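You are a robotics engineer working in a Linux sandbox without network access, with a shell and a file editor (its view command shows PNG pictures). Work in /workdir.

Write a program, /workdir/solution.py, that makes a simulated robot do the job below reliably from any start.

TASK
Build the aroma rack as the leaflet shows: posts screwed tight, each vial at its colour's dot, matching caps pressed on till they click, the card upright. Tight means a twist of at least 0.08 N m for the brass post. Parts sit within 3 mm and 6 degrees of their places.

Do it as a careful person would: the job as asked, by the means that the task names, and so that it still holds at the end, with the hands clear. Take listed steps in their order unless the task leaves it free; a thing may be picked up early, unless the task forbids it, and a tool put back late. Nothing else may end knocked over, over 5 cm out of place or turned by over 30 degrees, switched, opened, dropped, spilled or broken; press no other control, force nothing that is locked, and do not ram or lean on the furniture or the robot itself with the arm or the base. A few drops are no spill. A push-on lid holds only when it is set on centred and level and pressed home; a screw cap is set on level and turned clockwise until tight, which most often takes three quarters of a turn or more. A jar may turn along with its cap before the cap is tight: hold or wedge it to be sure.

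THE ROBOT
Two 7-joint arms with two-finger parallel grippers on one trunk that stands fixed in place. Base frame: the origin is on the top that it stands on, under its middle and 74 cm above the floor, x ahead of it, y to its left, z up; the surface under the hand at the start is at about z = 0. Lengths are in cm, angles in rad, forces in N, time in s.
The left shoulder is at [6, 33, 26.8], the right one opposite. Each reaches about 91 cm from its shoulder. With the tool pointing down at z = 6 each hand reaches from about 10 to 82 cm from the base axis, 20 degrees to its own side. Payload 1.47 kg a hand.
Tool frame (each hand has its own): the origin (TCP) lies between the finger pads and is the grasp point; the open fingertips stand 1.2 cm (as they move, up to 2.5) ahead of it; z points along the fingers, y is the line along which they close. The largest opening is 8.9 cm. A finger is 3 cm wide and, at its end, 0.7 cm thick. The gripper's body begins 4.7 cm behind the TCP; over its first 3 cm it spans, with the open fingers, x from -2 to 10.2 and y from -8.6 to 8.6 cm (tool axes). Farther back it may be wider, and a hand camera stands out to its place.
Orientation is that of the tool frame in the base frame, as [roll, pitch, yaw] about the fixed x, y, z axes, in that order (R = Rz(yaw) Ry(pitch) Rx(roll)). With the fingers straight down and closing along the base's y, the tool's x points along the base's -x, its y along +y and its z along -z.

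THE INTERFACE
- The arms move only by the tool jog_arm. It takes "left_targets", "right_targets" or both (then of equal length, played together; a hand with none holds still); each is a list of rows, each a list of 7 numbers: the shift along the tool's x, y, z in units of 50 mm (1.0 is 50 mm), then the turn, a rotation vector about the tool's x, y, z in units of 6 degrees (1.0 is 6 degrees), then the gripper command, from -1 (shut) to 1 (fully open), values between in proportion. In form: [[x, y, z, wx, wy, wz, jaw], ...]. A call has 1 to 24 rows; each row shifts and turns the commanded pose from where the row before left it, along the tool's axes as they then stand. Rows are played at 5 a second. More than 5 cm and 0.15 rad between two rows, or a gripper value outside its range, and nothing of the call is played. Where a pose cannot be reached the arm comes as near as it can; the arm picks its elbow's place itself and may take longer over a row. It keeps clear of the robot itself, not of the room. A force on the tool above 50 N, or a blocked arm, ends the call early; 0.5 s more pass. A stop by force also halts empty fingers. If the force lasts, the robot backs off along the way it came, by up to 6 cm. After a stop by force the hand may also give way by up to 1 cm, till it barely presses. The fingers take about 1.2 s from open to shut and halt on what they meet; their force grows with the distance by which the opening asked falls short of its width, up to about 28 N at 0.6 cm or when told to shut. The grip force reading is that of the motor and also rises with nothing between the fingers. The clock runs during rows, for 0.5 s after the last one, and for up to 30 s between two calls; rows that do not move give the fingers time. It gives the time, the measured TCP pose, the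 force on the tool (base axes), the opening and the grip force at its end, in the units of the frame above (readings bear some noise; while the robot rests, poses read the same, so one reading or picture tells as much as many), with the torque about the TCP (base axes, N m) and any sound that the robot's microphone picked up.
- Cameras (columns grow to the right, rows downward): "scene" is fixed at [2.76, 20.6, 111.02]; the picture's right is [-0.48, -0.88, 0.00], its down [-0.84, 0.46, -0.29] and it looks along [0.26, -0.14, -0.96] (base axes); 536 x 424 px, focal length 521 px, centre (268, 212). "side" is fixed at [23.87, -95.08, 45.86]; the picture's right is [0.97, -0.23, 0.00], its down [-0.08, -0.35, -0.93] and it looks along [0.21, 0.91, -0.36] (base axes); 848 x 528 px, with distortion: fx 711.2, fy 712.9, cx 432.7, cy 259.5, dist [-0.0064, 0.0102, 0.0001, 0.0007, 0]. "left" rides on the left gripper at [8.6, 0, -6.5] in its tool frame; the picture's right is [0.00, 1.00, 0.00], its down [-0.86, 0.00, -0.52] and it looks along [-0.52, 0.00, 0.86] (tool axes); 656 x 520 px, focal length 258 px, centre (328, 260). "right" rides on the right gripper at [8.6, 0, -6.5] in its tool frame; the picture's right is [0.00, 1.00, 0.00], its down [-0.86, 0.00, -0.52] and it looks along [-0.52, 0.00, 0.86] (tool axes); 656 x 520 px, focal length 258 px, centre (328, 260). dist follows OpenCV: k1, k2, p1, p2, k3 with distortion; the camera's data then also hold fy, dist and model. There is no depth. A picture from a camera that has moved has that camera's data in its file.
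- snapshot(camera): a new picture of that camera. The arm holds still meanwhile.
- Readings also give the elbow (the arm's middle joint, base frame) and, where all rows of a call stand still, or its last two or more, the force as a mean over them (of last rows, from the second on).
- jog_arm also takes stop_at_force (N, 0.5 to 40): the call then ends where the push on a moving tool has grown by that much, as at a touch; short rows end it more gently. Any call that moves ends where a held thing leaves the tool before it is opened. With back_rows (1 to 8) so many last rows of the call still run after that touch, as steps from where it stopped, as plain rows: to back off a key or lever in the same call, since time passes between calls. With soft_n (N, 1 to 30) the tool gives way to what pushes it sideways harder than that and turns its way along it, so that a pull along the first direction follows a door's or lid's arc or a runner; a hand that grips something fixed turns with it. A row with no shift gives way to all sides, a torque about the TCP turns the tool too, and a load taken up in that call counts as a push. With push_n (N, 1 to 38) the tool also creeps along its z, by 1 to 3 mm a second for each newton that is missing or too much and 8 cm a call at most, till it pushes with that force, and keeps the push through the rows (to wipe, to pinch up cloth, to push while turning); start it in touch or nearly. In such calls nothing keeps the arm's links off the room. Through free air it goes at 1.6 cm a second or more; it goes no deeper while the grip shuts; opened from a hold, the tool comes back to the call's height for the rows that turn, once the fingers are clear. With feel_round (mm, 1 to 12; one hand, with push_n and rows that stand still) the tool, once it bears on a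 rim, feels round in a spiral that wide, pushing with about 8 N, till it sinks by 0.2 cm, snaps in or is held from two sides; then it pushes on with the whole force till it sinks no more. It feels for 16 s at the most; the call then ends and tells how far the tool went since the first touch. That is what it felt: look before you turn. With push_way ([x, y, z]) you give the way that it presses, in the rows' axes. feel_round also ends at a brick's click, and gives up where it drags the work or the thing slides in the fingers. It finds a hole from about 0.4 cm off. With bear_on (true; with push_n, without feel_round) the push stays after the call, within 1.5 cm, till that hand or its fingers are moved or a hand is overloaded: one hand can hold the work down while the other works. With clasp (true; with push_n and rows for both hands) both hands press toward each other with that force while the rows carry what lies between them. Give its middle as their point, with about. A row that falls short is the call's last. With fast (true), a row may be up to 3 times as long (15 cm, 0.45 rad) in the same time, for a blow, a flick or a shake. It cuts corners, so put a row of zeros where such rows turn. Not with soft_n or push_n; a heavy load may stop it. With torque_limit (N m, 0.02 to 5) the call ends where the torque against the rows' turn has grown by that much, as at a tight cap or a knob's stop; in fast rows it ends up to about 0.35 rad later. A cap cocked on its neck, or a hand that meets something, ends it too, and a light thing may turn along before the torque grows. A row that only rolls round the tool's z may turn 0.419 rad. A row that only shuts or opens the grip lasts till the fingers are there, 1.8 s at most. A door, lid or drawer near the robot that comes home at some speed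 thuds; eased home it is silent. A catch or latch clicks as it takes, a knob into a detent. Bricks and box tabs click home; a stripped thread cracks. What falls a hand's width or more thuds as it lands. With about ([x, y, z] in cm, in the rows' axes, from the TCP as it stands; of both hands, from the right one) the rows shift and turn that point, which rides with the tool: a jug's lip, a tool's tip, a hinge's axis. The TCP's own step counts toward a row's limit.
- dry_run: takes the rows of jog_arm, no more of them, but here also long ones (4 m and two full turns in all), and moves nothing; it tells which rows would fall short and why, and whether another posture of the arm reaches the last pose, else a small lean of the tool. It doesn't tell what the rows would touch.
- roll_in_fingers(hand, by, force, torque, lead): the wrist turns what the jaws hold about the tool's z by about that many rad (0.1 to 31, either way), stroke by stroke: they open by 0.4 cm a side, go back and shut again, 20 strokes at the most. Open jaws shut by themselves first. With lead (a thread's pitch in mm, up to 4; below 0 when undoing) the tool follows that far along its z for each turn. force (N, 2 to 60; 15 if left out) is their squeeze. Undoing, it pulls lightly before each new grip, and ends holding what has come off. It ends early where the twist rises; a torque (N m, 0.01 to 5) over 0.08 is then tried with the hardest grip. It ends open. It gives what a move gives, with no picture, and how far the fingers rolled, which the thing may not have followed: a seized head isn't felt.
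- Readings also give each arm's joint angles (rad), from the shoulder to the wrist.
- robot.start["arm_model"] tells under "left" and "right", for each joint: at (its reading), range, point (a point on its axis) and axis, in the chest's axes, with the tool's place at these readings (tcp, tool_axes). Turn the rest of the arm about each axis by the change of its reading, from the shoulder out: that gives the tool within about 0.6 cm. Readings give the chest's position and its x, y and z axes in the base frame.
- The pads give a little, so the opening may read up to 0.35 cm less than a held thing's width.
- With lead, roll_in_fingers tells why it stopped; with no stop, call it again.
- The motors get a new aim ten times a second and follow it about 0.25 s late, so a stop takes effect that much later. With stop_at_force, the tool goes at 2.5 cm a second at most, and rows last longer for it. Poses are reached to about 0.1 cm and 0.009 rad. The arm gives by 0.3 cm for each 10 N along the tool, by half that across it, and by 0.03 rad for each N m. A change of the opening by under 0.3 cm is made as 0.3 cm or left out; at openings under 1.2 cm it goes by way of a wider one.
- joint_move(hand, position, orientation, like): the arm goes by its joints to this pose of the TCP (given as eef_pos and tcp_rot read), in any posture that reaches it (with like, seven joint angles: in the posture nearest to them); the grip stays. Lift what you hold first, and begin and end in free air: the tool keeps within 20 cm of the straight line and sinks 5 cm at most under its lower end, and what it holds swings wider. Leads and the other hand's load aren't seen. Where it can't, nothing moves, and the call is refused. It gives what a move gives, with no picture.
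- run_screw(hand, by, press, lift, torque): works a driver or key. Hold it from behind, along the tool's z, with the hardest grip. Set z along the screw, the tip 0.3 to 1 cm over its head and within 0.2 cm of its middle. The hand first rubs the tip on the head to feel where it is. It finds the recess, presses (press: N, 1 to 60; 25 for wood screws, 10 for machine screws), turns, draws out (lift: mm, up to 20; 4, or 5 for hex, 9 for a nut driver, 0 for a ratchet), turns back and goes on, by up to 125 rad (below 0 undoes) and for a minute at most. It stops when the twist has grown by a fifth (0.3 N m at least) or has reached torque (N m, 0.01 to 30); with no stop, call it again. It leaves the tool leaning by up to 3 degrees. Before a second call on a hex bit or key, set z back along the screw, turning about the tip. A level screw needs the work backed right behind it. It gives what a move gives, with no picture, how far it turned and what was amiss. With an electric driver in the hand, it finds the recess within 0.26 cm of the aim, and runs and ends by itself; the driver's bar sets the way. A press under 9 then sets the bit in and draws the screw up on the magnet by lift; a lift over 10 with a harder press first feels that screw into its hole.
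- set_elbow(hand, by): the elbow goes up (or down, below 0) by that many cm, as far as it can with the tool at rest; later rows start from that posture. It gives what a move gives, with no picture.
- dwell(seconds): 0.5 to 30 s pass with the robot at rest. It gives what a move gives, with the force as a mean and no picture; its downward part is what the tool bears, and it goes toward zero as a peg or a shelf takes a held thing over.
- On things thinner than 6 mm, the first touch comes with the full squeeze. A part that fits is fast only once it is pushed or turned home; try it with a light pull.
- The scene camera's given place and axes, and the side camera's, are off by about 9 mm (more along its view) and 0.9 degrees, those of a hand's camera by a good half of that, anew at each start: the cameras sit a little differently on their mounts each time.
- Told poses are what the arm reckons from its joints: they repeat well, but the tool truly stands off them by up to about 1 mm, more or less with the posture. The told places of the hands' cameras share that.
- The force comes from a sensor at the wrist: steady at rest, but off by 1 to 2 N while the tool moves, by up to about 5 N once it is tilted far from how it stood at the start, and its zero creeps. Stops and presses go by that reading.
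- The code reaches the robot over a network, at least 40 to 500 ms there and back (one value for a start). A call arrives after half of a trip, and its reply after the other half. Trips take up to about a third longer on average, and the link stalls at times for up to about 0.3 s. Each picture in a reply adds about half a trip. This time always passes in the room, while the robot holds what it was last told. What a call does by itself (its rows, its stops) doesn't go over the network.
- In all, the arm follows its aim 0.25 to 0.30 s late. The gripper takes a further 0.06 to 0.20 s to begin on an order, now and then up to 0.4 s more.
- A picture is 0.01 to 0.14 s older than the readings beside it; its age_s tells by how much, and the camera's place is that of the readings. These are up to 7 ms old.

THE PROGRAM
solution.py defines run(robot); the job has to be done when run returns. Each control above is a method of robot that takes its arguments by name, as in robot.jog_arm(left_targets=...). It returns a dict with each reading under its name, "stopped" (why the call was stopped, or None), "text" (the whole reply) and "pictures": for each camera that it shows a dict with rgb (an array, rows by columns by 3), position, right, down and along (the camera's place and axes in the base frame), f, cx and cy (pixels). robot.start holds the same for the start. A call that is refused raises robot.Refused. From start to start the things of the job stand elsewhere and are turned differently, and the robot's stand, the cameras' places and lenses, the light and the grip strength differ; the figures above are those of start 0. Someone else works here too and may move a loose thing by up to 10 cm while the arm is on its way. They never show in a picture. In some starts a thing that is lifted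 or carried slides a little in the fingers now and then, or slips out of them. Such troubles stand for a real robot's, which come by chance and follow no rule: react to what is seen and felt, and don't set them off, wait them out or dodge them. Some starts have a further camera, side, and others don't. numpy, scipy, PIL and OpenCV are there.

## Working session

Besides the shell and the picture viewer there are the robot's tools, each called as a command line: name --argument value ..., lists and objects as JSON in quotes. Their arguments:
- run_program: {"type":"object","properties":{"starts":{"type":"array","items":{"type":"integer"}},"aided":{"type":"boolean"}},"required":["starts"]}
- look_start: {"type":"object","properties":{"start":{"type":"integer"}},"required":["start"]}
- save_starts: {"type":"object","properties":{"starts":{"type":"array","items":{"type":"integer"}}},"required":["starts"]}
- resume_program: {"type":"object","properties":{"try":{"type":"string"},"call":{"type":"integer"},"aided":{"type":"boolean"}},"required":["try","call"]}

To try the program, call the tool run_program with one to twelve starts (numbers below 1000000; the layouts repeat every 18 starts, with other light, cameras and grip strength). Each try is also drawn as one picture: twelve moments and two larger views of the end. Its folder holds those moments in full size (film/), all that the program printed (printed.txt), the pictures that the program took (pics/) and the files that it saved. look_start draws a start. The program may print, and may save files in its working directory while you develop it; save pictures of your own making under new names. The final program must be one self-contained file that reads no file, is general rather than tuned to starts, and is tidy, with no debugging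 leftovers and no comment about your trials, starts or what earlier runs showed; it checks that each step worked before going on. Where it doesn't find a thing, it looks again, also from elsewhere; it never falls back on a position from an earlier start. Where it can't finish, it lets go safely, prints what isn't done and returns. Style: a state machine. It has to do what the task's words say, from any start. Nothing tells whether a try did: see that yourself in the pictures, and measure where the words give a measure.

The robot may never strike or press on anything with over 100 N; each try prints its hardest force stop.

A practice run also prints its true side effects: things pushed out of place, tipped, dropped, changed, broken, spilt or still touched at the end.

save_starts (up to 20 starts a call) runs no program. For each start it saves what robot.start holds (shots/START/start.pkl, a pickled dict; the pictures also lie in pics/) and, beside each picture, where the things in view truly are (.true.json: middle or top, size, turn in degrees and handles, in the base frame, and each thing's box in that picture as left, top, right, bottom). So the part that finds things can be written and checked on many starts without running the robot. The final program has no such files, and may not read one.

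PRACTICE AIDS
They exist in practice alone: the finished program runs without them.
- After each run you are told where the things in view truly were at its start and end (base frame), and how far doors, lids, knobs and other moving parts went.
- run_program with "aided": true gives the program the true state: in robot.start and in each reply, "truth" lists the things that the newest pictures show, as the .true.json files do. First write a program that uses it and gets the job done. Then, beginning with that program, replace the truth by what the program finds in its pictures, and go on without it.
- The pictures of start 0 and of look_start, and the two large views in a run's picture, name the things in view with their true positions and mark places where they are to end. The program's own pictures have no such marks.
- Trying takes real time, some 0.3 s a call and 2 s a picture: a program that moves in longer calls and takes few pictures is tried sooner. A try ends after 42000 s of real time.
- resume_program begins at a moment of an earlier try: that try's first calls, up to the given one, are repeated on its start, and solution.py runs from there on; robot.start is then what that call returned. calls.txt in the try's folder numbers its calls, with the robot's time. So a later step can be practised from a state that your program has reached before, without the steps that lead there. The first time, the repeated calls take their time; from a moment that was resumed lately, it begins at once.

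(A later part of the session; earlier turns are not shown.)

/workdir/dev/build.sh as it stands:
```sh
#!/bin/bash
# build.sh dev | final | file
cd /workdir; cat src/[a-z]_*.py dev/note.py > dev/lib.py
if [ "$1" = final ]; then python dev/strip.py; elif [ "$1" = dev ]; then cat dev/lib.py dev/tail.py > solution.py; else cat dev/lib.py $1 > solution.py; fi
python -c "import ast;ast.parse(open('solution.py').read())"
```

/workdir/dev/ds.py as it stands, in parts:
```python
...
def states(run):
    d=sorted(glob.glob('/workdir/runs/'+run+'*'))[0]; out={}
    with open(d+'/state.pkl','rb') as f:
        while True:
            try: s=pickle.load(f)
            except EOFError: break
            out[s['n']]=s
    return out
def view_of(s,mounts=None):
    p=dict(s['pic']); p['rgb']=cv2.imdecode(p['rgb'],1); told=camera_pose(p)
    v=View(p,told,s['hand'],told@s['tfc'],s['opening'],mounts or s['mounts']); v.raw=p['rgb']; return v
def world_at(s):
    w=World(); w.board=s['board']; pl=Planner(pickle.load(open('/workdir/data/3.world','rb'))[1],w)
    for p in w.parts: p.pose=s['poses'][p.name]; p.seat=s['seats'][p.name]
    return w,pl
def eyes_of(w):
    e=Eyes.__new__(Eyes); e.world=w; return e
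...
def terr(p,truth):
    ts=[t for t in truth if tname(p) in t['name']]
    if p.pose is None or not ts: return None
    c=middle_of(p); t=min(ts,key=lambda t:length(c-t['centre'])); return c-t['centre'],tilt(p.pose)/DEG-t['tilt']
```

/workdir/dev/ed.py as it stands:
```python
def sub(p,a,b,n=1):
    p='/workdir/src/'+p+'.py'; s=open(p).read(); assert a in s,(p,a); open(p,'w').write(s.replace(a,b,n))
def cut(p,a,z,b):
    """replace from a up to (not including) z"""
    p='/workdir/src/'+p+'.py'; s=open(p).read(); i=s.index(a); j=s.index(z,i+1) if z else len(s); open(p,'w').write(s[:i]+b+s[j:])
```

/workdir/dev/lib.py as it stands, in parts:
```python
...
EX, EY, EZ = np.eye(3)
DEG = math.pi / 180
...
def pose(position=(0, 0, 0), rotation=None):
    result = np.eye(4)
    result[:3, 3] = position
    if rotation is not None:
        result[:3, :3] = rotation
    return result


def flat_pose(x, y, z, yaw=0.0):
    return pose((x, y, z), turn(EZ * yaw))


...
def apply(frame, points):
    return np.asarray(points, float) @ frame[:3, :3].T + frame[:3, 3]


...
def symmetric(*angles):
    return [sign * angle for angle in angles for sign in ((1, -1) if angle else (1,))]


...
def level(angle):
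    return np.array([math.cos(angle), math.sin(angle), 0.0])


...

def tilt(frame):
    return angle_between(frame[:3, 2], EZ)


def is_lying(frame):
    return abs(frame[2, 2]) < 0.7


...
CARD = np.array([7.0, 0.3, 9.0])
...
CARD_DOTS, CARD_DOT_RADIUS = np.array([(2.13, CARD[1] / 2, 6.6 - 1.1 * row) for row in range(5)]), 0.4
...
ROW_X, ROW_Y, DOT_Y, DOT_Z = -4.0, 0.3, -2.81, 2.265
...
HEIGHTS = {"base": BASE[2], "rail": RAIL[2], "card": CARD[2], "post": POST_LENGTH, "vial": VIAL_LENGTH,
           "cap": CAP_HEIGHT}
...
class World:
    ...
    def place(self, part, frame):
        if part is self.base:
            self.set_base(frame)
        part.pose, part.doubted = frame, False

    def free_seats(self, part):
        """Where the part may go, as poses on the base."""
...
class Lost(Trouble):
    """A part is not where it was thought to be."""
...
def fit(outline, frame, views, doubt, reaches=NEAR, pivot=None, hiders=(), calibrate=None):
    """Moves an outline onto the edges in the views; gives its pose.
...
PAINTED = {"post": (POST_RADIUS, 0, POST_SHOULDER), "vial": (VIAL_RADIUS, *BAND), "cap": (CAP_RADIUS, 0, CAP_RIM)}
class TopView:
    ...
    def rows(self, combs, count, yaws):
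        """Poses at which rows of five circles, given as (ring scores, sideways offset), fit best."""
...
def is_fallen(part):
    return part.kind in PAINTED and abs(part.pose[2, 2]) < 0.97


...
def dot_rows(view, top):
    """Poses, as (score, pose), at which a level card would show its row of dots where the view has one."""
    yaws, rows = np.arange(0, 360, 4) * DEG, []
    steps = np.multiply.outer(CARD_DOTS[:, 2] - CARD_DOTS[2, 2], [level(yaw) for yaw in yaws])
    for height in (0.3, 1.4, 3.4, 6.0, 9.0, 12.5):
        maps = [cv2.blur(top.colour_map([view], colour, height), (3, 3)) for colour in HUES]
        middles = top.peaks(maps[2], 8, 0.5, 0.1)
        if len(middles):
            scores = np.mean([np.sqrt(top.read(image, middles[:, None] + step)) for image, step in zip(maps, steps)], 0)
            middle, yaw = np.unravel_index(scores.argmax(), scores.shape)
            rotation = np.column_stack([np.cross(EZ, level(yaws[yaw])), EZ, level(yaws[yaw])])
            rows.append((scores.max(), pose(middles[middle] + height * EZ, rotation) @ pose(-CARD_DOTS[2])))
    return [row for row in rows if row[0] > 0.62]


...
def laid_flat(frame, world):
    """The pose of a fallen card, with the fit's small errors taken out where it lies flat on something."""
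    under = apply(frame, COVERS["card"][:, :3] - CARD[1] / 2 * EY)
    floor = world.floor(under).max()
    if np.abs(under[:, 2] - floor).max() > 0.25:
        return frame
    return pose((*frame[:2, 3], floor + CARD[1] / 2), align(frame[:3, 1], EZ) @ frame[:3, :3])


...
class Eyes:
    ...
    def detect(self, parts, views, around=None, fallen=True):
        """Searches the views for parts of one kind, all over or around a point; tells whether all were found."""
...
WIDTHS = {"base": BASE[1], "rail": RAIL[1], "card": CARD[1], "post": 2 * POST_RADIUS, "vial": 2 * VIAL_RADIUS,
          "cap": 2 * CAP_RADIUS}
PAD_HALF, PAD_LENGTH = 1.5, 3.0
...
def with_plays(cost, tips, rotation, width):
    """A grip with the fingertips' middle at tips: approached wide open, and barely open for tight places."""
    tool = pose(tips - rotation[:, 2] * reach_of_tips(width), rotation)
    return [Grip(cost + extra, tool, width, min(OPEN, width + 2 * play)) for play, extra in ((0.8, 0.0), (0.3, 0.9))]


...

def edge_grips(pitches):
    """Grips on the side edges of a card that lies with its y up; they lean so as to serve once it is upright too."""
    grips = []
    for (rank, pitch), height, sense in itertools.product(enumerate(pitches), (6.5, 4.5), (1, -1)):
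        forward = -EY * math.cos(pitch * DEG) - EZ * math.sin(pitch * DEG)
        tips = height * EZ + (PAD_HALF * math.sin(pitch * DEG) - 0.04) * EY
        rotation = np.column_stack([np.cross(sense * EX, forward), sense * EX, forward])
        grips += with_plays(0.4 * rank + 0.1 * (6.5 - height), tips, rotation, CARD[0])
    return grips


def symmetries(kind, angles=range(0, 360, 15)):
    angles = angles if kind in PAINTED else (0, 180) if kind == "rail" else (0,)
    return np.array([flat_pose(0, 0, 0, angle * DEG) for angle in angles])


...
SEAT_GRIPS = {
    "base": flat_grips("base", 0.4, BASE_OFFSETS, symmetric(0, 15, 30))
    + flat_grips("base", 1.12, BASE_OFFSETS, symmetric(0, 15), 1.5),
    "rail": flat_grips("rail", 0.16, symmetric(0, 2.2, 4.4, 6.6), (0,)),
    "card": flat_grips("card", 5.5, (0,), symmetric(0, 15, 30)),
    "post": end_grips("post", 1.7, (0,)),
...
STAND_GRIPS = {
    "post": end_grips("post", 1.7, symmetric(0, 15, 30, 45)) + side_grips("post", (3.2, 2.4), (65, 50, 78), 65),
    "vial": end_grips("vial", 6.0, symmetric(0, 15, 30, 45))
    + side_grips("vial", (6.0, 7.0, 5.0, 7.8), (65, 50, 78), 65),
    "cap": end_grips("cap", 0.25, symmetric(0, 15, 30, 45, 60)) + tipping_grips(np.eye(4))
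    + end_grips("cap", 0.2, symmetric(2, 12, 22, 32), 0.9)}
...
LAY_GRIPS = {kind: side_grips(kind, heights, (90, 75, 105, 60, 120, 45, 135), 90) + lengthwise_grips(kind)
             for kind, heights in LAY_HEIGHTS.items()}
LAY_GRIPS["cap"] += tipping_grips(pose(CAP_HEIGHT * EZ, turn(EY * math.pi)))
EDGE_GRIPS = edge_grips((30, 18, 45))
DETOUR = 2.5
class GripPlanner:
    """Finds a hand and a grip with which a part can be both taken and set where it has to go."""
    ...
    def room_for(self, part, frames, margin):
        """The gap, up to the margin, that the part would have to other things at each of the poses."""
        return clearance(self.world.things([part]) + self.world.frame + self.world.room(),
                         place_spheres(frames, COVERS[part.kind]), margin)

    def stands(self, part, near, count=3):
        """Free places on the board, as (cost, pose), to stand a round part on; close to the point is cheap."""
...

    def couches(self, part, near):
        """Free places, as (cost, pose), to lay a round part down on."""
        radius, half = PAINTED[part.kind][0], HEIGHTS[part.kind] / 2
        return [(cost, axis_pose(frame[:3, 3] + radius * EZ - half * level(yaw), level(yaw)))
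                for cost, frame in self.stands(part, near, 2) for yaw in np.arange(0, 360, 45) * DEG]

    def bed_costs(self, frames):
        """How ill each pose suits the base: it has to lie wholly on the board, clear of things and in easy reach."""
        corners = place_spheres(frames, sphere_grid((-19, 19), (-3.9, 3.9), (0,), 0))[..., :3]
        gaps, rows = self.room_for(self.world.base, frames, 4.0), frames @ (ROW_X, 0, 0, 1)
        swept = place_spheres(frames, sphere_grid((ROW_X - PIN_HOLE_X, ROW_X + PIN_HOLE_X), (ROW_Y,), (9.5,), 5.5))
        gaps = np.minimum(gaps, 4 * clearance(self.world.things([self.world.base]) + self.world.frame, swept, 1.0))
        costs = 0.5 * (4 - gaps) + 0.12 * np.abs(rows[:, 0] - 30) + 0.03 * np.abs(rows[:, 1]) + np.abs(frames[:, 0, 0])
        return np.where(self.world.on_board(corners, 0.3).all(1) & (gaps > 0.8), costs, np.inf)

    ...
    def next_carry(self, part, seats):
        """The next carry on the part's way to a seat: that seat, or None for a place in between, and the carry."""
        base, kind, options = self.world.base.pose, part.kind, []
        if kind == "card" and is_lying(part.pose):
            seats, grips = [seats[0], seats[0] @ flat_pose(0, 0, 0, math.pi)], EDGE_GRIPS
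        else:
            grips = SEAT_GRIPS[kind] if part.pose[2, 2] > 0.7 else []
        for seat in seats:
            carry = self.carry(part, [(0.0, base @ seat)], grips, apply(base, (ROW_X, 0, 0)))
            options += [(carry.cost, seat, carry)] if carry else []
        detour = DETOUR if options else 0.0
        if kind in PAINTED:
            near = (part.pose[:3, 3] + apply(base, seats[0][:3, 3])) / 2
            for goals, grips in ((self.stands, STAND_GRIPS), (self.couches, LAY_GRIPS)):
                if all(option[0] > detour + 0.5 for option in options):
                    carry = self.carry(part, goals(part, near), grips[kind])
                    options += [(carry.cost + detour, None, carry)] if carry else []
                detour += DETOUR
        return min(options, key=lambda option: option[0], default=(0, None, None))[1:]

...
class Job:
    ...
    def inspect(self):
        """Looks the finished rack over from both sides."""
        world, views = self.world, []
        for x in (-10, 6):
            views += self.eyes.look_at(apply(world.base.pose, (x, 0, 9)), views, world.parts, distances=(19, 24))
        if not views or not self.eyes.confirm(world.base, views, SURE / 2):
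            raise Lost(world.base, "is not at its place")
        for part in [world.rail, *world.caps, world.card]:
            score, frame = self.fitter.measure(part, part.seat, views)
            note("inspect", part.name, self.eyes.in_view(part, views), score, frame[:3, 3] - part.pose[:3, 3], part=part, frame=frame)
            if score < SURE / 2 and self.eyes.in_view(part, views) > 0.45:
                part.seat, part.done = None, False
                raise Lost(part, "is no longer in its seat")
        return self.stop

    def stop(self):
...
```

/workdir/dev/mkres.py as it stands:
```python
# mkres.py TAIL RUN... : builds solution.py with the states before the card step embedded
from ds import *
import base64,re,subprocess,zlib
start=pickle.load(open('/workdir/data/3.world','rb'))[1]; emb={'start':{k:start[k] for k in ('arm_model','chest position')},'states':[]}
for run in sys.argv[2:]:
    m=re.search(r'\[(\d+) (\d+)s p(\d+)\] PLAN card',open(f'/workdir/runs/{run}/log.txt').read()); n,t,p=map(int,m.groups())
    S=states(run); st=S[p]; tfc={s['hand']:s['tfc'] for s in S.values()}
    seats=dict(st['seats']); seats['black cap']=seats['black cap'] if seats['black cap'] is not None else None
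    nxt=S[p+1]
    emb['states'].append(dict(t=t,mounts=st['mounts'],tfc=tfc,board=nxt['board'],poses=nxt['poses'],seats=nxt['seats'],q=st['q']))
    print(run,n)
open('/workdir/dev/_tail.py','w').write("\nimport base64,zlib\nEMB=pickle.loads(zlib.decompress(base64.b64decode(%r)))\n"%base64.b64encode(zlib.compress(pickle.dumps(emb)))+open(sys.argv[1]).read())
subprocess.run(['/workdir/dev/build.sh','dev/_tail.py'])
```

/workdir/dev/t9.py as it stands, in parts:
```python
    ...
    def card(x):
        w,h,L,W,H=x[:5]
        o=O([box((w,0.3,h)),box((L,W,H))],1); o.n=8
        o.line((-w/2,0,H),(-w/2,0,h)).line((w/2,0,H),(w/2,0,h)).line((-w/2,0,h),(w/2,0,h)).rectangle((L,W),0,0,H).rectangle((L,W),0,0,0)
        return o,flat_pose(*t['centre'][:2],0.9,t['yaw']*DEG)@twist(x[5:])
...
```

```bash
cd /workdir; cat src/h_eyes.py; sed -n 40,80p dev/ds.py; cat runs/036_start396/log.txt | cut -c1-200
```

```text
# ---------------------------------------------------------------------------------------------
# Looking
# ---------------------------------------------------------------------------------------------

CAMERA, SIGHT = np.array([8.6, 0, -6.5]), unit([-0.27, 0, 0.96])
# Where the right hand looks over its half of the table (x, y, yaw in degrees); the left mirrors it.
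SURVEY = ((32, -36, 0), (28, -46, 90), (26, -18, -90), (24, -8, 0), (42, -12, 0), (30, -10, 100))
# Places on the right that the survey shows badly or not at all; those on the left mirror them.
NOOKS = ((2, -20), (4, -46), (-6, -32), (14, -52), (12, -24), (12, 0), (34, -52), (54, -20), (54, 0))
# From which sides each camera looks at the base to be calibrated (yaw, pitch, roll in degrees).
CALIBRATION = ((-100, 22, 0), (-100, -22, 0), (0, 0, 25), (0, 0, -25), (100, 22, 0), (100, -22, 0))
SURE = 0.4


def camera_pose(picture):
    axes = np.array([picture["right"], picture["down"], picture["along"]], float).T
    return pose(picture["position"], Rotation.from_matrix(axes).as_matrix())


def aimed_at(point, rotation, distance):
    return pose(point - rotation @ (CAMERA + distance * SIGHT), rotation)


class Eyes:
    """Takes pictures with the hand cameras and keeps the world's poses true to them."""

    def __init__(self, body):
        self.body, self.planner, self.world = body, body.planner, body.planner.world
        self.mounts = {hand: np.eye(4) for hand in HANDS}
        self.tool_from_camera = {hand: inverse(camera_pose(body.reading["pictures"][hand])) @ body.tool(hand)
                                 for hand in HANDS}

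    def snap(self, hand):
        picture = self.body.robot.snapshot(camera=hand)["pictures"][hand]
        told = camera_pose(picture)
        return View(picture, told, hand, told @ self.tool_from_camera[hand], self.body.opening(hand), self.mounts)

    def visit(self, hands, tools, costs):
        """Takes a picture from the cheapest of the tool poses that a hand gets to; gives [view] or []."""
        body, tools, options = self.body, np.array(tools), []
        free = np.flatnonzero(np.min(self.planner.hand_gaps(tools, OPEN), 0) > 1.9)
        free = free[np.argsort(np.asarray(costs)[free], kind="stable")[:40]]
        for hand in hands if len(free) else ():
            postures, strain = self.planner.postures(hand, tools[free, None], OPEN)
            effort = 0.1 * np.abs(postures - body.posture(hand)).max(1) + 0.4 * body.is_parked(hand)
            options += [(cost, hand, tools[index], posture) for cost, index, posture
                        in zip(strain + effort + np.asarray(costs)[free], free, postures) if cost < np.inf]
        for _, hand, tool, posture in sorted(options, key=lambda option: option[0])[:2]:
            try:
                body.reach(hand, tool, posture, OPEN)
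            except NoWay as trouble:
                note("visit", trouble)
                continue
            return [self.snap(hand)]
        note("no view", hands, tools[0, :3, 3])
        return []

    def survey(self, hand, lean=-15):
        side, views = 1 if hand == "right" else -1, []
        for x, y, yaw in SURVEY:
            tools = [pose((x, (y + inward) * side, 24), tool_down(yaw * side * DEG, lean * DEG))
                     for inward in (0, 4, 8, 12)]
            views += self.visit([hand], tools, 0.1 * np.arange(4))
        return views

    def calibrate(self, views):
        """Finds how the cameras sit on the hands by looking at the base from many sides."""
        world, close = self.world, []
        target = apply(world.base.pose, (ROW_X, 0, BASE[2]))
        for hand in sorted(HANDS, key=self.body.is_parked):
            bearing = heading(target - self.planner.arms[hand].foot)
            for yaw, pitch, roll in CALIBRATION:
                tools = [aimed_at(target, tool_down(bearing + (yaw + swing) * DEG, pitch * share * DEG,
                                                    roll * share * DEG), distance)
                         for distance, share, swing in itertools.product((18, 22), (1, 0.6), (0, 20, -20))]
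                close += self.visit([hand], tools, 0.1 * np.arange(len(tools)))
        frame, doubt = world.base.pose, doubt_of(1, 0.6, 0.06, 0.05)
        for _ in range(3):
            frame = fit(OUTLINES["base"], frame, views + close, doubt, WIDE, calibrate=MOUNT_DOUBT)
        score = merit(world.base, frame, close or views, [])
        note("calibrated", score, len(close), *[np.r_[m[:3, 3], turn_vector(m[:3, :3]) / DEG] for m in self.mounts.values()],
             part=world.base, frame=frame)
        if score < 0.6:
            self.mounts.update({hand: np.eye(4) for hand in HANDS})
            raise Trouble("the cameras could not be calibrated")
        world.set_base(frame)

    def look_at(self, point, earlier=(), without=(), axis=None, distances=(15, 19, 24)):
        """A close, unhindered view of the point, from another side than the earlier views and across the axis."""
        tools = np.array([aimed_at(point, tool_down(yaw * DEG, pitch * DEG), distance) for distance in distances
                          for yaw in range(0, 360, 30) for pitch in (-30, -15, 0, 15)])
        eyes = (tools @ (*CAMERA, 1))[:, :3]
        sights = unit(eyes - point)
        costs = 0.04 * np.linalg.norm(eyes - point, axis=1) + 2 * np.maximum(0, 0.85 - sights[:, 2])
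        for view in earlier:
            costs += 3 * np.maximum(0, 0.7 - np.linalg.norm(sights - unit(view.frame[:3, 3] - point), axis=1))
        if axis is not None:
            costs += 2 * np.abs(sights @ axis)
        around = point + np.vstack([np.zeros(3), 1.5 * np.eye(3)[:2], -1.5 * np.eye(3)[:2]])
        solids = [solid for solid in self.world.things(without) + self.world.frame + self.world.room()
                  if solid.distance(point) < 25]
        costs += [0.6 * np.any([solid.hides(around, eye) for solid in solids] or [[False]], 0).sum() for eye in eyes]
        return self.visit(HANDS, tools, costs)

    def study(self, part):
        """Looks closely at a part from two sides and fits it afresh; tells whether it is there."""
        views, fallen, axis = [], is_fallen(part), part.pose[:3, 2]
        if part.kind == "cap":
            axis = unit(np.cross(EZ, axis))
        for _ in range(2):
            views += self.look_at(middle_of(part), views, [part], axis if fallen else None)
        if fallen and views:
            part.pose = best_fallen(part, [part.pose], views, self.world, self.world.things([part]))
        self.review(views, [part])
        return bool(views) and (self.confirm(part, views) or self.detect([part], views, middle_of(part)))

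    def appearance(self, part):
        """The part's outline and what may hide it; base and rail count as one once they are joined."""
        world = self.world
        if part is world.base and world.rail.seat is not None:
            return OUTLINES["rack"], world.things([world.base, world.rail])
        if part is world.card and is_lying(part.pose):
            return OUTLINES["dotted card"], world.things([part])
        return OUTLINES[part.kind], world.things([part])

    def refit(self, part, views):
        """Fits a resting part again from where it was: how well that holds, and its pose."""
        (outline, hiders), frame = self.appearance(part), part.pose
        if part.kind not in PAINTED:
            loose = tilt(frame) > 0.7 * DEG
            doubt = doubt_of(0.3, 0.05 if loose else 0.005, 0.01 if loose else 0.0005, 0.03)
            frame = fit(outline, frame, views, doubt, hiders=hiders)
        elif is_fallen(part):
            frame = fit_lying(outline, frame, middle_of(part), views, NEAR, hiders, 0.02, 0.01)
        else:
            frame = fit(outline, frame, views, doubt_of(0.4, 0.005, 0.003, 1e-3), hiders=hiders)
        return merit(part, frame, views, hiders, outline), frame

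    def confirm(self, part, views, least=SURE):
        """Moves a resting part to where the views show it; tells whether it is about where it was."""
        score, frame = self.refit(part, views)
        note("confirm", part.name, score, frame[:3, 3] - part.pose[:3, 3], part=part, frame=frame)
        if score > least:
            self.world.place(part, frame)
        return score > least

    def in_view(self, part, views):
        """How much of the part's outline the views should show."""
        (outline, hiders), farthest = self.appearance(part), 28 + 0.5 * SHAPES[part.kind][0].half[0]
        return max([len(outline.seen(part.pose, view, hiders)[0]) / len(outline.points) for view in views
                    if length(view.frame[:3, 3] - middle_of(part)) < farthest], default=0)

    def review(self, views, without):
        """Brings the board and the loose parts up to date that the views show well; notes those that are gone."""
        world = self.world
        if views:
            world.board = fit(OUTLINES["board"], world.board, views, doubt_of(0.03, 1e-3, 1e-4, 3e-4), CLOSE,
                              hiders=world.things())
        for part in world.parts:
            if part not in without and part.pose is not None and part.seat is None and self.in_view(part, views) > 0.45:
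                score, frame = self.refit(part, views)
                if score > SURE:
                    world.place(part, frame)
                elif score < SURE / 2:
                    note("doubt", part.name, score, part=part, frame=part.pose)
                    part.doubted = True

    def detect(self, parts, views, around=None, fallen=True):
        """Searches the views for parts of one kind, all over or around a point; tells whether all were found."""
        world, kind = self.world, parts[0].kind
        top = TopView() if around is None else patch_around(around, 16 + SHAPES[kind][0].half[0])
        for part in parts:
            if part.pose is not None:
                part.last = middle_of(part)
            world.place(part, None)
        if kind not in PAINTED:
            finder = {"base": find_base, "rail": find_rail, "card": find_card}[kind]
            world.place(parts[0], finder(views, world, top))
        else:
            frames = find_standing(parts, views, world, top)
            found = allot(parts, frames, views, world)
            for group in [parts] if kind == "post" else [[part] for part in parts]:
                if fallen and (kind == "post" or found.get(group[0], (0,))[0] < 0.55):
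                    frames += find_fallen(group, views, world, top)
            for part, (score, frame) in (allot(parts, frames, views, world) if fallen else found).items():
                note("detect", part.name, score, frame[:3, 3], part=part, frame=frame) if score < 0.55 or len(parts) == 1 else None
                world.place(part, frame if score > SURE else None)
                part.doubted = score < 0.55
        return all(part.pose is not None for part in parts)

    def seek(self, part):
        """Looks for a part: where it was last, then all over the table, then in every nook."""
        last, views = part.last if part.pose is None else middle_of(part), []
        if last is not None:
            last = np.array([*last[:2], 1.5])
            for distances in ((26, 30), (26, 30), (20, 26, 32)):
                views += self.look_at(last, views, [part], distances=distances)
                if len(views) > 1 and self.detect([part], views, last):
                    return
            for hand in sorted(HANDS, key=self.body.is_parked):
                views = self.survey(hand, -5)
                if views and self.detect([part], views):
                    return
        side = 1 if part.kind in ("cap", "card") else -1
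        for x, y in [(x, y * mirror) for mirror in (side, -side) for x, y in NOOKS]:
            point = np.array([x, y, 1.0])
            views = self.look_at(point, distances=(22, 28, 34))
            views += self.look_at(point, views, distances=(22, 28, 34))
            if views and self.detect([part], views, point):
                return
        raise Hopeless(f"the {part.name} is nowhere to be seen")
def view_of(s,mounts=None):
    p=dict(s['pic']); p['rgb']=cv2.imdecode(p['rgb'],1); told=camera_pose(p)
    v=View(p,told,s['hand'],told@s['tfc'],s['opening'],mounts or s['mounts']); v.raw=p['rgb']; return v
def world_at(s):
    w=World(); w.board=s['board']; pl=Planner(pickle.load(open('/workdir/data/3.world','rb'))[1],w)
    for p in w.parts: p.pose=s['poses'][p.name]; p.seat=s['seats'][p.name]
    return w,pl
def eyes_of(w):
    e=Eyes.__new__(Eyes); e.world=w; return e
def tname(p): return {'vial': NAMES.get(p.colour), 'cap': p.colour}.get(p.kind, p.kind)
def terr(p,truth):
    ts=[t for t in truth if tname(p) in t['name']]
    if p.pose is None or not ts: return None
    c=middle_of(p); t=min(ts,key=lambda t:length(c-t['centre'])); return c-t['centre'],tilt(p.pose)/DEG-t['tilt']
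[4 1076s p1] confirm card 0.70 [-0.01 -0.04 -0.  ] | err [0.03 0.01 0.01] tilt 0 est 0.3
[7 1081s p2] confirm card 0.69 [ 0.02 -0.03 -0.  ] | err [ 0.04 -0.02  0.01] tilt 0 est 0.3
[13 1094s p2] DROP move 0.5 z 22 [30.73  6.55 23.94] [{'name': 'key card', 'centre': [28.6, 2.3, 2.6], 'size': [7.0, 0.3, 9.0], 'yaw': -86.0, 'tilt': 71, 'foot_top_z': [0.9, 4.3]}] 
[22 1109s p5] TROUBLE push the card cannot be gripped 
[24 1118s p5] END 
```

```bash
cd /workdir/dev; grep -n "PAINTED =" -A3 ../src/*.py; grep -n "def is_fallen" -A4 ../src/*.py; PYTHONPATH=. python - <<'E'
from ed import *
sub('a_head','''def tilt(frame):''','''def lying_pose(position, yaw):
    """A pose whose z is level and points toward the yaw, with its y up."""
    return pose(position, np.column_stack([np.cross(EZ, level(yaw)), EZ, level(yaw)]))


def tilt(frame):''')
sub('g_find','''            rotation = np.column_stack([np.cross(EZ, level(yaws[yaw])), EZ, level(yaws[yaw])])
            rows.append((scores.max(), pose(middles[middle] + height * EZ, rotation) @ pose(-CARD_DOTS[2])))''','''            rows.append((scores.max(), lying_pose(middles[middle] + height * EZ, yaws[yaw]) @ pose(-CARD_DOTS[2])))''')
cut('i_grip','def edge_grips','def symmetries','''def edge_grips(heights, pitches):
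    """Grips on the side edges of a card that lies with its y up; those with pitch > 0 serve once it is upright too."""
    grips = []
    for (rank, pitch), (order, height), sense in itertools.product(enumerate(pitches), enumerate(heights), (1, -1)):
        forward = -EY * math.cos(pitch * DEG) - EZ * math.sin(pitch * DEG)
        tips = height * EZ + (PAD_HALF * abs(math.sin(pitch * DEG)) - 0.04) * EY
        rotation = np.column_stack([np.cross(sense * EX, forward), sense * EX, forward])
        grips += with_plays(0.4 * rank + 0.2 * order, tips, rotation, CARD[0])
    return grips


''')
sub('i_grip','EDGE_GRIPS = edge_grips((30, 18, 45))','''LAY_GRIPS["card"] = edge_grips((4.5, 2.5, 6.5, 1.0, 8.0), symmetric(0, 20, 40))
EDGE_GRIPS = edge_grips((6.5, 4.5), (30, 18, 45))''')
cut('i_grip','    def couches','    def bed_costs','''    def couches(self, part, near):
        """Free places, as (cost, pose), to lay a round part or the card down on."""
        middle = pose(-HEIGHTS[part.kind] / 2 * EZ)
        places = [(cost, lying_pose(frame[:3, 3] + WIDTHS[part.kind] / 2 * EZ, yaw) @ middle)
                  for cost, frame in self.stands(part, near, 2) for yaw in np.arange(0, 360, 45) * DEG]
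        return [(cost, frame) for cost, frame in places if self.room_for(part, frame[None], 1.0)[0] > 0.3]

''')
cut('i_grip','''        base, kind, options = self.world.base.pose, part.kind, []''','''        return min(options, key=lambda option: option[0], default''','''        base, kind, options = self.world.base.pose, part.kind, []
        grips = SEAT_GRIPS[kind] if part.pose[2, 2] > 0.7 else []
        stopovers = [(self.stands, STAND_GRIPS), (self.couches, LAY_GRIPS)] if kind in PAINTED else []
        if kind == "card" and is_lying(part.pose):
            seats, grips = [seats[0], seats[0] @ flat_pose(0, 0, 0, math.pi)], EDGE_GRIPS
            stopovers = [(self.couches, LAY_GRIPS)]
        for seat in seats:
            carry = self.carry(part, [(0.0, base @ seat)], grips, apply(base, (ROW_X, 0, 0)))
            options += [(carry.cost, seat, carry)] if carry else []
        detour, near = DETOUR if options else 0.0, (part.pose[:3, 3] + apply(base, seats[0][:3, 3])) / 2
        for goals, grips in stopovers:
            if all(option[0] > detour + 0.5 for option in options):
                carry = self.carry(part, goals(part, near), grips[kind])
                options += [(carry.cost + detour, None, carry)] if carry else []
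            detour += DETOUR
''')
E
./build.sh dev; cat > t53.py <<'E'
from ds import *
S=states('036_start396'); s=S[5]; w,pl=world_at(s); e=eyes_of(w)
V=[view_of(S[k]) for k in (3,4,5)]
w.dots=[v.colour for v in sorted(w.vials,key=lambda v:v.seat[0,3])]
print(e.detect([w.card],V,np.array([30,5,1.5])), w.card.pose, terr(w.card,s['truth']))
g=GripPlanner(pl); t=time.time(); seat,c=g.next_carry(w.card,w.free_seats(w.card)); print(time.time()-t, seat, c and (c.cost,c.hand,c.grip,c.place.frame))
E
python t53.py
```

```text
../src/g_find.py:14:PAINTED = {"post": (POST_RADIUS, 0, POST_SHOULDER), "vial": (VIAL_RADIUS, *BAND), "cap": (CAP_RADIUS, 0, CAP_RIM)}
../src/g_find.py-15-
../src/g_find.py-16-
../src/g_find.py-17-class TopView:
../src/g_find.py:101:def is_fallen(part):
../src/g_find.py-102-    return part.kind in PAINTED and abs(part.pose[2, 2]) < 0.97
../src/g_find.py-103-
../src/g_find.py-104-
../src/g_find.py-105-def nearest_views(views, point, count, hiders=()):
True [[ 0.07  0.33 -0.94 32.82]
 [-1.   -0.   -0.08  2.67]
 [-0.03  0.94  0.33  1.12]
 [ 0.    0.    0.    1.  ]] (array([-0.  ,  0.01,  0.02]), -0.4718472230164821)
0.28119373321533203 None (np.float64(0.9206636007609953), 'left', Grip(cost=0.2, tool=array([[ 0.  ,  1.  , -0.  ,  0.  ],
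       [ 0.  ,  0.  , -1.  ,  1.79],
       [-1.  ,  0.  , -0.  ,  2.5 ],
       [ 0.  ,  0.  ,  0.  ,  1.  ]]), width=np.float64(7.0), opening=np.float64(8.6)), array([[-0.71,  0.  ,  0.71, 34.94],
       [ 0.71,  0.  ,  0.71,  8.64],
       [ 0.  ,  1.  ,  0.  ,  1.05],
       [ 0.  ,  0.  ,  0.  ,  1.  ]]))
```

```bash
cd /workdir/dev; PYTHONPATH=. python - <<'E'
from ed import *
sub('z_job','''                part.seat, part.done = None, False
                raise Lost(part, "is no longer in its seat")
        return self.stop
''','''                loose.append(part)
        for part in loose:
            part.seat, part.done, part.doubted = None, False, True
        if loose:
            raise Lost(loose[0], "is no longer in its seat")
        return self.stop
''')
sub('z_job','''        world, views = self.world, []
        for x in (-10, 6):''','''        world, views, loose = self.world, [], []
        for x in (-10, 6):''')
E
./build.sh dev; (echo "SEED, MODE = 2, 'move'"; cat p11.py) > _p.py; python mkres.py _p.py 030_start396 030_start411
```

```text
030_start396 540
030_start411 468
```

resume_program --try "030_start396" --call 540 --aided true

```text
start 396: the program crashed; ended at 1085 s after 12 calls; force stops 0; side effects: none; picture: runs/038_start396/film.png
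truly, at the start (base frame, cm): aroma rack base middle [22.7, 6.3, 2.6], turned 86.0 degrees; holed rail middle [43.6, 14.7, 1.4], turned 56.0 degrees; cherry vial middle [32.0, 32.9, 5.8], turned -91.0 degrees; lemon vial middle [29.1, 39.9, 5.8], turned -91.0 degrees; mint vial middle [39.0, 32.8, 5.8], turned -91.0 degrees; violet vial middle [22.1, 40.1, 5.8], turned -91.0 degrees; pepper vial middle [36.1, 39.8, 5.8], turned -91.0 degrees; key card middle [43.0, -20.3, 5.4], turned -91.0 degrees; brass post middle [19.1, 32.6, 1.7], turned 119.0 degrees; brass post middle [23.6, -17.0, 3.7], turned -91.0 degrees; red vial cap middle [26.2, -29.2, 1.8], turned 84.0 degrees; yellow vial cap middle [31.1, -19.2, 1.8], turned 133.0 degrees; green vial cap middle [35.4, -26.7, 1.8], turned -6.0 degrees; purple vial cap middle [40.0, -14.9, 1.8], turned 88.0 degrees; black vial cap middle [23.0, -22.3, 1.8], turned 154.0 degrees; beige work board middle [34.0, 7.9, 1.6], turned -91.0 degrees
truly, at the end (base frame, cm): aroma rack base middle [23.1, 8.2, 2.6], turned 88.0 degrees; holed rail middle [22.7, 4.2, 7.8], turned -92.0 degrees; cherry vial middle [22.5, -4.5, 7.0], turned 86.0 degrees; lemon vial middle [22.6, -0.1, 7.0], turned 90.0 degrees; mint vial middle [22.7, 4.2, 7.0], turned -122.0 degrees; violet vial middle [22.8, 8.6, 7.0], turned 161.0 degrees; pepper vial middle [23.0, 13.0, 7.0], turned 56.0 degrees; key card middle [43.1, -20.3, 5.4], turned -92.0 degrees; brass post middle [22.3, -8.3, 5.9], turned 42.0 degrees; brass post middle [23.0, 16.8, 5.9], turned -146.0 degrees; red vial cap middle [22.5, -4.5, 11.6], turned 127.0 degrees; yellow vial cap middle [22.6, -0.1, 11.6], turned -93.0 degrees; green vial cap middle [22.7, 4.2, 11.6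], turned -157.0 degrees; purple vial cap middle [22.8, 8.6, 11.6], turned 12.0 degrees; black vial cap middle [23.0, 13.0, 11.6], turned 33.0 degrees; aroma rack leaflet middle [63.2, -29.9, 13.3], turned -90.0 degrees
Traceback (most recent call last):
  File "solution.py", line 2739, in run
    body.back_off(hand)
    ~~~~~~~~~~~~~^^^^^^
  File "solution.py", line 762, in back_off
    self.go(hand, shifted(self.aim[hand], max(0.0, top[2, 3] - self.aim[hand][2, 3]) * EZ), speed=8)
    ~~~~~~~^^^^^^^^^^^^^^^^^^^^^^^^^^^^^^^^^^^^^^^^^^^^^^^^^^^^^^^^^^^^^^^^^^^^^^^^^^^^^^^^^^^^^^^^^
  File "solution.py", line 748, in go
    raise Trouble(f"the {hand} hand was stopped: {self.reading['stopped'] or 'out of reach'}")
<run_path>.Trouble: the right hand was stopped: stopped in row 5 (right hand): the held thing left the tool; the commanded pose is now the measured one
```

```bash
cd /workdir; for r in runs/038_*; do echo == $r; grep -E "DROP|PLAN|TROUBLE|grip|verify|REVISIT|END|gauged|PUSH" $r/log.txt | cut -c1-200; done; cd dev; (echo "SEED, MODE = 3, 'move'"; cat p11.py) > _p.py; python mkres.py _p.py 030_start396 030_start411
```

```text
== runs/038_start396
030_start396 540
030_start411 468
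```

resume_program --try "030_start396" --call 540 --aided true

```text
start 396: the program ran to its end; ended at 1274 s after 134 calls; force stops 0; side effects: none; picture: runs/039_start396/film.png
truly, at the start (base frame, cm): aroma rack base middle [22.7, 6.3, 2.6], turned 86.0 degrees; holed rail middle [43.6, 14.7, 1.4], turned 56.0 degrees; cherry vial middle [32.0, 32.9, 5.8], turned -91.0 degrees; lemon vial middle [29.1, 39.9, 5.8], turned -91.0 degrees; mint vial middle [39.0, 32.8, 5.8], turned -91.0 degrees; violet vial middle [22.1, 40.1, 5.8], turned -91.0 degrees; pepper vial middle [36.1, 39.8, 5.8], turned -91.0 degrees; key card middle [43.0, -20.3, 5.4], turned -91.0 degrees; brass post middle [19.1, 32.6, 1.7], turned 119.0 degrees; brass post middle [23.6, -17.0, 3.7], turned -91.0 degrees; red vial cap middle [26.2, -29.2, 1.8], turned 84.0 degrees; yellow vial cap middle [31.1, -19.2, 1.8], turned 133.0 degrees; green vial cap middle [35.4, -26.7, 1.8], turned -6.0 degrees; purple vial cap middle [40.0, -14.9, 1.8], turned 88.0 degrees; black vial cap middle [23.0, -22.3, 1.8], turned 154.0 degrees; beige work board middle [34.0, 7.9, 1.6], turned -91.0 degrees
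truly, at the end (base frame, cm): aroma rack base middle [23.1, 8.2, 2.6], turned 88.0 degrees; holed rail middle [22.7, 4.2, 7.8], turned -92.0 degrees; cherry vial middle [22.5, -4.5, 7.0], turned 86.0 degrees; lemon vial middle [22.6, -0.1, 7.0], turned 90.0 degrees; mint vial middle [22.7, 4.2, 7.0], turned -122.0 degrees; violet vial middle [22.8, 8.6, 7.0], turned 161.0 degrees; pepper vial middle [23.0, 13.0, 7.0], turned 56.0 degrees; key card middle [23.2, 22.6, 7.6], turned -92.0 degrees; brass post middle [22.3, -8.3, 5.9], turned 42.0 degrees; brass post middle [23.0, 16.9, 5.9], turned -146.0 degrees; red vial cap middle [22.5, -4.5, 11.6], turned 127.0 degrees; yellow vial cap middle [22.6, -0.1, 11.6], turned -93.0 degrees; green vial cap middle [22.7, 4.2, 11.6], turned -157.0 degrees; purple vial cap middle [22.8, 8.6, 11.6], turned 12.0 degrees; black vial cap middle [23.0, 13.0, 11.6], turned 33.0 degrees
The aroma rack is built.
```

resume_program --try "030_start411" --call 468 --aided true

```text
start 411: the program ran to its end; ended at 1119 s after 83 calls; force stops 0; side effects: none; picture: runs/040_start411/film.png
truly, at the start (base frame, cm): aroma rack base middle [21.1, 7.5, 2.6], turned 82.0 degrees; holed rail middle [47.9, 18.7, 1.4], turned -157.0 degrees; cherry vial middle [33.2, 32.2, 5.8], turned -90.0 degrees; lemon vial middle [30.2, 39.2, 5.8], turned -90.0 degrees; mint vial middle [40.2, 32.2, 5.8], turned -90.0 degrees; violet vial middle [23.2, 39.2, 5.8], turned -90.0 degrees; pepper vial middle [37.2, 39.2, 5.8], turned -90.0 degrees; key card middle [45.2, -20.8, 5.4], turned -90.0 degrees; brass post middle [18.2, 30.7, 1.4], turned -180.0 degrees; brass post middle [15.7, -13.5, 0.8], turned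 -34.0 degrees; red vial cap middle [30.2, -24.8, 1.8], turned -90.0 degrees; yellow vial cap middle [34.9, -19.6, 1.8], turned 56.0 degrees; green vial cap middle [39.6, -25.2, 1.8], turned 82.0 degrees; purple vial cap middle [41.5, -16.9, 1.8], turned 104.0 degrees; black vial cap middle [24.5, -30.0, 1.8], turned -152.0 degrees; beige work board middle [35.7, 7.2, 1.6], turned -90.0 degrees
truly, at the end (base frame, cm): aroma rack base middle [27.6, 7.2, 2.6], turned 99.0 degrees; holed rail middle [28.1, 3.2, 7.8], turned -81.0 degrees; cherry vial middle [29.5, -5.4, 7.0], turned -110.0 degrees; lemon vial middle [28.8, -1.1, 7.0], turned 24.0 degrees; mint vial middle [28.0, 3.2, 7.0], turned -78.0 degrees; violet vial middle [27.3, 7.6, 7.0], turned -111.0 degrees; pepper vial middle [26.6, 11.8, 7.0], turned 85.0 degrees; key card middle [25.0, 21.3, 7.6], turned 100.0 degrees; brass post middle [30.1, -9.2, 5.9], turned 42.0 degrees; brass post middle [25.9, 15.7, 5.9], turned 171.0 degrees; red vial cap middle [29.5, -5.4, 11.6], turned -66.0 degrees; yellow vial cap middle [28.8, -1.1, 11.6], turned -144.0 degrees; green vial cap middle [28.0, 3.2, 11.6], turned -87.0 degrees; purple vial cap middle [27.3, 7.6, 11.6], turned 174.0 degrees; black vial cap middle [26.6, 11.8, 11.6], turned 67.0 degrees
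The aroma rack is built.
```

```bash
cd /workdir; for r in runs/039_* runs/040_*; do echo == $r; grep -E "DROP|PLAN|TROUBLE|grip|verify|REVISIT|END|gauged|PUSH" $r/log.txt | cut -c1-200; done
```

```text
== runs/039_start396
[13 1092s p2] DROP move 0.3 z 19 [35.59 -4.13 21.1 ] [{'name': 'key card', 'centre': [33.8, -11.6, 1.0], 'size': [7.0, 0.3, 9.0], 'yaw': -47.0, 'tilt': 90, 'foot_top_z': [0.9, 1.2]}] 
[19 1100s p4] PLAN card [[ 0.    1.    0.  ] [38.01  1.33  1.05]] right 0.54 0.00 0.27 6.00 
[27 1113s p6] grip 6.98 27.10 [ 0.62 -1.88  3.81] 
[39 1130s p10] PUSH card right -3.24 [-0.03  4.    0.  ] 
[53 1153s p13] PUSH card right -3.25 [-0.02  4.    0.  ] 
[67 1178s p16] PLAN card seat right 1.47 0.00 0.31 6.00 
[75 1193s p18] grip 6.98 26.60 [-1.49 -0.58  2.58] 
[84 1209s p21] gauged -0.10 right joints allow a turn about the tool's z of: [5.411, -0.873] 
[92 1220s p23] verify 0.42 [ 0.08 -0.01 -0.6 ] | err [-0.21  0.05 -0.61] tilt 5 est 1.1
[92 1220s p23] TROUBLE verify the card leans in its slot 
[98 1229s p25] REVISIT card 
[122 1262s p31] verify 0.83 [-0.02  0.01  0.05] | err [-0.02 -0.02  0.05] tilt 0 est 0.1
[130 1274s p33] END 
== runs/040_start411
[12 1007s p2] DROP move 0.2 z 19 [38.16 -6.13 20.68] [{'name': 'key card', 'centre': [44.4, -7.6, 1.0], 'size': [7.0, 0.3, 9.0], 'yaw': -60.0, 'tilt': 90, 'foot_top_z': [0.9, 1.2]}] 
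[18 1015s p4] PLAN card seat left 1.90 0.00 0.72 6.00 
[27 1035s p6] grip 7.00 27.20 [ 0.15 -0.04 -0.53] 
[32 1040s p8] TROUBLE insert the left arm was stopped: stopped (left hand): the held thing left the tool; the commanded pose is now the measured one 
[32 1040s p8] TROUBLE put_back the card has slipped out of the fingers 
[46 1061s p12] PLAN card seat left 2.93 0.00 0.36 6.00 
[56 1081s p14] grip 7.00 27.10 [0.57 0.03 0.9 ] 
[64 1098s p17] gauged -0.17 left joints allow a turn about the tool's z of: [1.396, -6.109] 
[72 1108s p19] verify 0.83 [-0.02  0.01 -0.04] | err [ 0.01 -0.01  0.01] tilt 0 est 0.1
[79 1119s p21] END 
```

```bash
cd /workdir; sed -n 3,22p runs/039_start396/log.txt | cut -c1-200; cd dev; cat > t54.py <<'E'
from ds import *
S=states('039_start396')
for k in (5,11,14):
    s=S[k]; w,pl=world_at(s); e=eyes_of(w)
    w.dots=[v.colour for v in sorted(w.vials,key=lambda v:v.seat[0,3])]
    print(k,w.card.pose[:3].round(3).tolist(), w.board[2])
    g=GripPlanner(pl)
    for flat in (0,1):
        if flat: w.card.pose=laid_flat(w.card.pose,w)
        seats=w.free_seats(w.card); seats=[seats[0], seats[0] @ flat_pose(0, 0, 0, math.pi)]
        print(flat,[(c:=g.carry(w.card,[(0.0,w.base.pose@x)],EDGE_GRIPS,apply(w.base.pose,(ROW_X,0,0)))) and (round(c.cost,2),c.hand,c.grip.cost,round(c.pick.cost,2)) for x in seats])
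E
python t54.py
```

```text
[13 1092s p2] DROP move 0.3 z 19 [35.59 -4.13 21.1 ] [{'name': 'key card', 'centre': [33.8, -11.6, 1.0], 'size': [7.0, 0.3, 9.0], 'yaw': -47.0, 'tilt': 90, 'foot_top_z': [0.9, 1.2]}] 
[19 1100s p4] PLAN card [[ 0.    1.    0.  ] [38.01  1.33  1.05]] right 0.54 0.00 0.27 6.00 
[22 1105s p5] confirm card 0.85 [ 0.02 -0.01 -0.07] | err [-0.01  0.02 -0.01] tilt 90 est 89.9
[25 1110s p6] confirm card 0.82 [-0.01 -0.   -0.02] | err [-0.03  0.03 -0.03] tilt 90 est 89.8
[27 1113s p6] grip 6.98 27.10 [ 0.62 -1.88  3.81] 
[28 1113s p7] in hand 0.72 [0.   0.1  0.01] [-0.19 -0.12  0.1 ] 6.98 | err [-0.01  0.02 -0.04] tilt 90 est 89.6 true in hand [-0.07 -0.04  1.82]
[31 1116s p8] in hand 0.61 [0. 0. 0.] [-0.02 -0.04 -0.  ] 6.98 | err [ 0.03  0.06 -0.03] tilt 90 est 89.4 true in hand [-0.1   0.    1.82]
[34 1122s p9] in hand 0.65 [ 0. -0.  0.] [ 0.01 -0.07  0.  ] 6.98 | err [ 0.01  0.06 -0.04] tilt 90 est 89.6 true in hand [-0.07  0.02  1.85]
[36 1126s p9] lowered (np.float64(0.0), np.float64(0.0)) [-0.    0.05 -0.06] [ 0.4 -0.6  1. ] right joints allow a turn about the tool's z of: [1.222, -6.283] 
[39 1130s p10] confirm card 0.84 [ 0.09  0.08 -0.09] | err [-0.03  0.01 -0.05] tilt 90 est 90.1
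[39 1130s p10] PUSH card right -3.24 [-0.03  4.    0.  ] 
[43 1137s p11] confirm card 0.86 [-0.05  0.05 -0.04] | err [-0.07  0.06 -0.08] tilt 90 est 90.0
[45 1142s p11] pushed 0.41 right joints allow a turn about the tool's z of: [2.967, -4.712] 
[53 1153s p13] confirm card 0.44 [ 0.02  0.2  -0.  ] | err [-0.01  1.87 -0.03] tilt 90 est 89.9
[53 1153s p13] PUSH card right -3.25 [-0.02  4.    0.  ] 
[57 1160s p14] confirm card 0.47 [-0.01  0.2  -0.01] | err [-0.01  2.07 -0.06] tilt 90 est 90.2
[59 1167s p14] pushed 0.99 right joints allow a turn about the tool's z of: [5.934, -1.396] 
[67 1178s p16] confirm card 0.22 [-0.05 -0.19  0.03] | err [-0.06  5.66 -0.01] tilt 90 est 90.0
[67 1178s p16] PLAN card seat right 1.47 0.00 0.31 6.00 
[70 1184s p17] confirm card 0.85 [-0.   -0.04 -0.01] | err [-0.04 -0.01  0.02] tilt 90 est 90.2
5 [[0.688, -0.0, -0.725, 37.041], [-0.725, -0.0, -0.688, -8.476], [-0.0, 1.0, -0.0, 1.05]] [ 0. -0.  1. -0.]
0 [None, None]
1 [None, None]
11 [[-1.0, -0.011, -0.007, 38.099], [-0.007, 0.002, 1.0, 1.413], [-0.011, 1.0, -0.002, 0.961]] [ 0. -0.  1. -0.]
0 [None, None]
1 [None, (np.float64(1.47), 'right', 0.0, np.float64(0.31))]
14 [[-1.0, -0.002, -0.004, 38.107], [-0.004, -0.003, 1.0, 3.274], [-0.002, 1.0, 0.003, 0.961]] [ 0. -0.  1. -0.]
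0 [None, None]
1 [None, (np.float64(1.47), 'right', 0.0, np.float64(0.31))]
```

```bash
cd /workdir/dev; PYTHONPATH=. python - <<'E'
from ed import *
sub('h_eyes','''            frame = fit(outline, frame, views, doubt, hiders=hiders)
        elif is_fallen(part):''','''            frame = fit(outline, frame, views, doubt, hiders=hiders)
            if part is self.world.card:
                frame = laid_flat(frame, self.world)
        elif is_fallen(part):''')
sub('g_find','''    """The pose of a fallen card, with the fit's small errors taken out where it lies flat on something."""''','''    """The card's pose, with the fit's small errors taken out where it lies flat on something."""''')
E
./build.sh dev; (echo "SEED, MODE = 3, 'move'"; cat p11.py) > _p.py; python mkres.py _p.py 030_start396 030_start411; cat t35.py; cat t24.py
```

```text
030_start396 540
030_start411 468
from ds import *
for s in map(int,sys.argv[1:]):
    allv,truth,w,start=loadcal(s); views=[v for v in allv if v.tag=='survey']; Planner(start,w)
    w.board=find_board(views); e=eyes_of(w); w.dots=list(COLOURS); out=[]; t0=time.time()
    for parts in ([w.rail],[w.card],w.vials,w.caps,w.posts):
        t1=time.time(); e.detect(parts,views,fallen=parts is w.posts)
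        for p in parts:
            r=terr(p,truth)
            if r is None: out.append(p.name+' NONE')
            elif length(r[0])>0.4 or abs(r[1])>6: out.append(f'{p.name} {r[0]} {r[1]:.0f}')
    print(s,f'{time.time()-t0:.0f}s posts {time.time()-t1:.0f}s',out,flush=True)
from t15 import *
def show(c):
    return f"{c.hand[0]}{c.cost:.1f}"
def plan_all(s):
    w,pl=world_of(s); gp=GripPlanner(pl); w.dots=list(COLOURS); t0=time.time(); out=[]
    for p in w.posts:
        if w.is_perched(p):
            seat,c=gp.next_carry(p,w.free_seats(p)); out.append('perched '+(show(c) if c else 'NONE'))
            if c: p.pose=c.place.frame; out.append(str(p.pose[:2,3]))
    try:
        c=gp.base_carry()
        out.append('base '+(show(c) if c else '-'))
        if c: w.set_base(c.place.frame)
    except Trouble as t: out.append(str(t).upper())
    for p in w.parts[1:]:
        o=p.name.replace(' ','')[:1]+p.kind[0]+':'
        for k in range(4):
            try: seat,c=gp.next_carry(p,w.free_seats(p))
            except Trouble as t: c=None
            if c is None: o+="NONE"; seat=w.free_seats(p)[0]; break
            o+=show(c)+('' if seat is not None else '>')
            if seat is not None: break
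            p.pose=c.place.frame
        if seat is None: o+="LOOP"; seat=w.free_seats(p)[0]
        p.seat=seat; p.pose=w.base.pose@seat; out.append(o)
    print(s,' '.join(out),round(time.time()-t0),'s',flush=True)
if __name__=='__main__':
    for s in map(int,sys.argv[1:]): plan_all(s)
```

resume_program --try "030_start396" --call 540 --aided true

```text
start 396: the program ran to its end; ended at 1158 s after 57 calls; force stops 0; side effects: none; picture: runs/041_start396/film.png
truly, at the start (base frame, cm): aroma rack base middle [22.7, 6.3, 2.6], turned 86.0 degrees; holed rail middle [43.6, 14.7, 1.4], turned 56.0 degrees; cherry vial middle [32.0, 32.9, 5.8], turned -91.0 degrees; lemon vial middle [29.1, 39.9, 5.8], turned -91.0 degrees; mint vial middle [39.0, 32.8, 5.8], turned -91.0 degrees; violet vial middle [22.1, 40.1, 5.8], turned -91.0 degrees; pepper vial middle [36.1, 39.8, 5.8], turned -91.0 degrees; key card middle [43.0, -20.3, 5.4], turned -91.0 degrees; brass post middle [19.1, 32.6, 1.7], turned 119.0 degrees; brass post middle [23.6, -17.0, 3.7], turned -91.0 degrees; red vial cap middle [26.2, -29.2, 1.8], turned 84.0 degrees; yellow vial cap middle [31.1, -19.2, 1.8], turned 133.0 degrees; green vial cap middle [35.4, -26.7, 1.8], turned -6.0 degrees; purple vial cap middle [40.0, -14.9, 1.8], turned 88.0 degrees; black vial cap middle [23.0, -22.3, 1.8], turned 154.0 degrees; beige work board middle [34.0, 7.9, 1.6], turned -91.0 degrees
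truly, at the end (base frame, cm): aroma rack base middle [23.1, 8.2, 2.6], turned 88.0 degrees; holed rail middle [22.7, 4.2, 7.8], turned -92.0 degrees; cherry vial middle [22.5, -4.5, 7.0], turned 86.0 degrees; lemon vial middle [22.6, -0.1, 7.0], turned 90.0 degrees; mint vial middle [22.7, 4.2, 7.0], turned -122.0 degrees; violet vial middle [22.8, 8.6, 7.0], turned 161.0 degrees; pepper vial middle [23.0, 13.0, 7.0], turned 56.0 degrees; key card middle [23.3, 22.6, 7.6], turned 89.0 degrees; brass post middle [22.3, -8.3, 5.9], turned 42.0 degrees; brass post middle [23.0, 16.9, 5.9], turned -146.0 degrees; red vial cap middle [22.5, -4.5, 11.6], turned 127.0 degrees; yellow vial cap middle [22.6, -0.1, 11.6], turned -93.0 degrees; green vial cap middle [22.7, 4.2, 11.6], turned -157.0 degrees; purple vial cap middle [22.8, 8.6, 11.6], turned 12.0 degrees; black vial cap middle [23.0, 13.0, 11.6], turned 33.0 degrees
The aroma rack is built.
```

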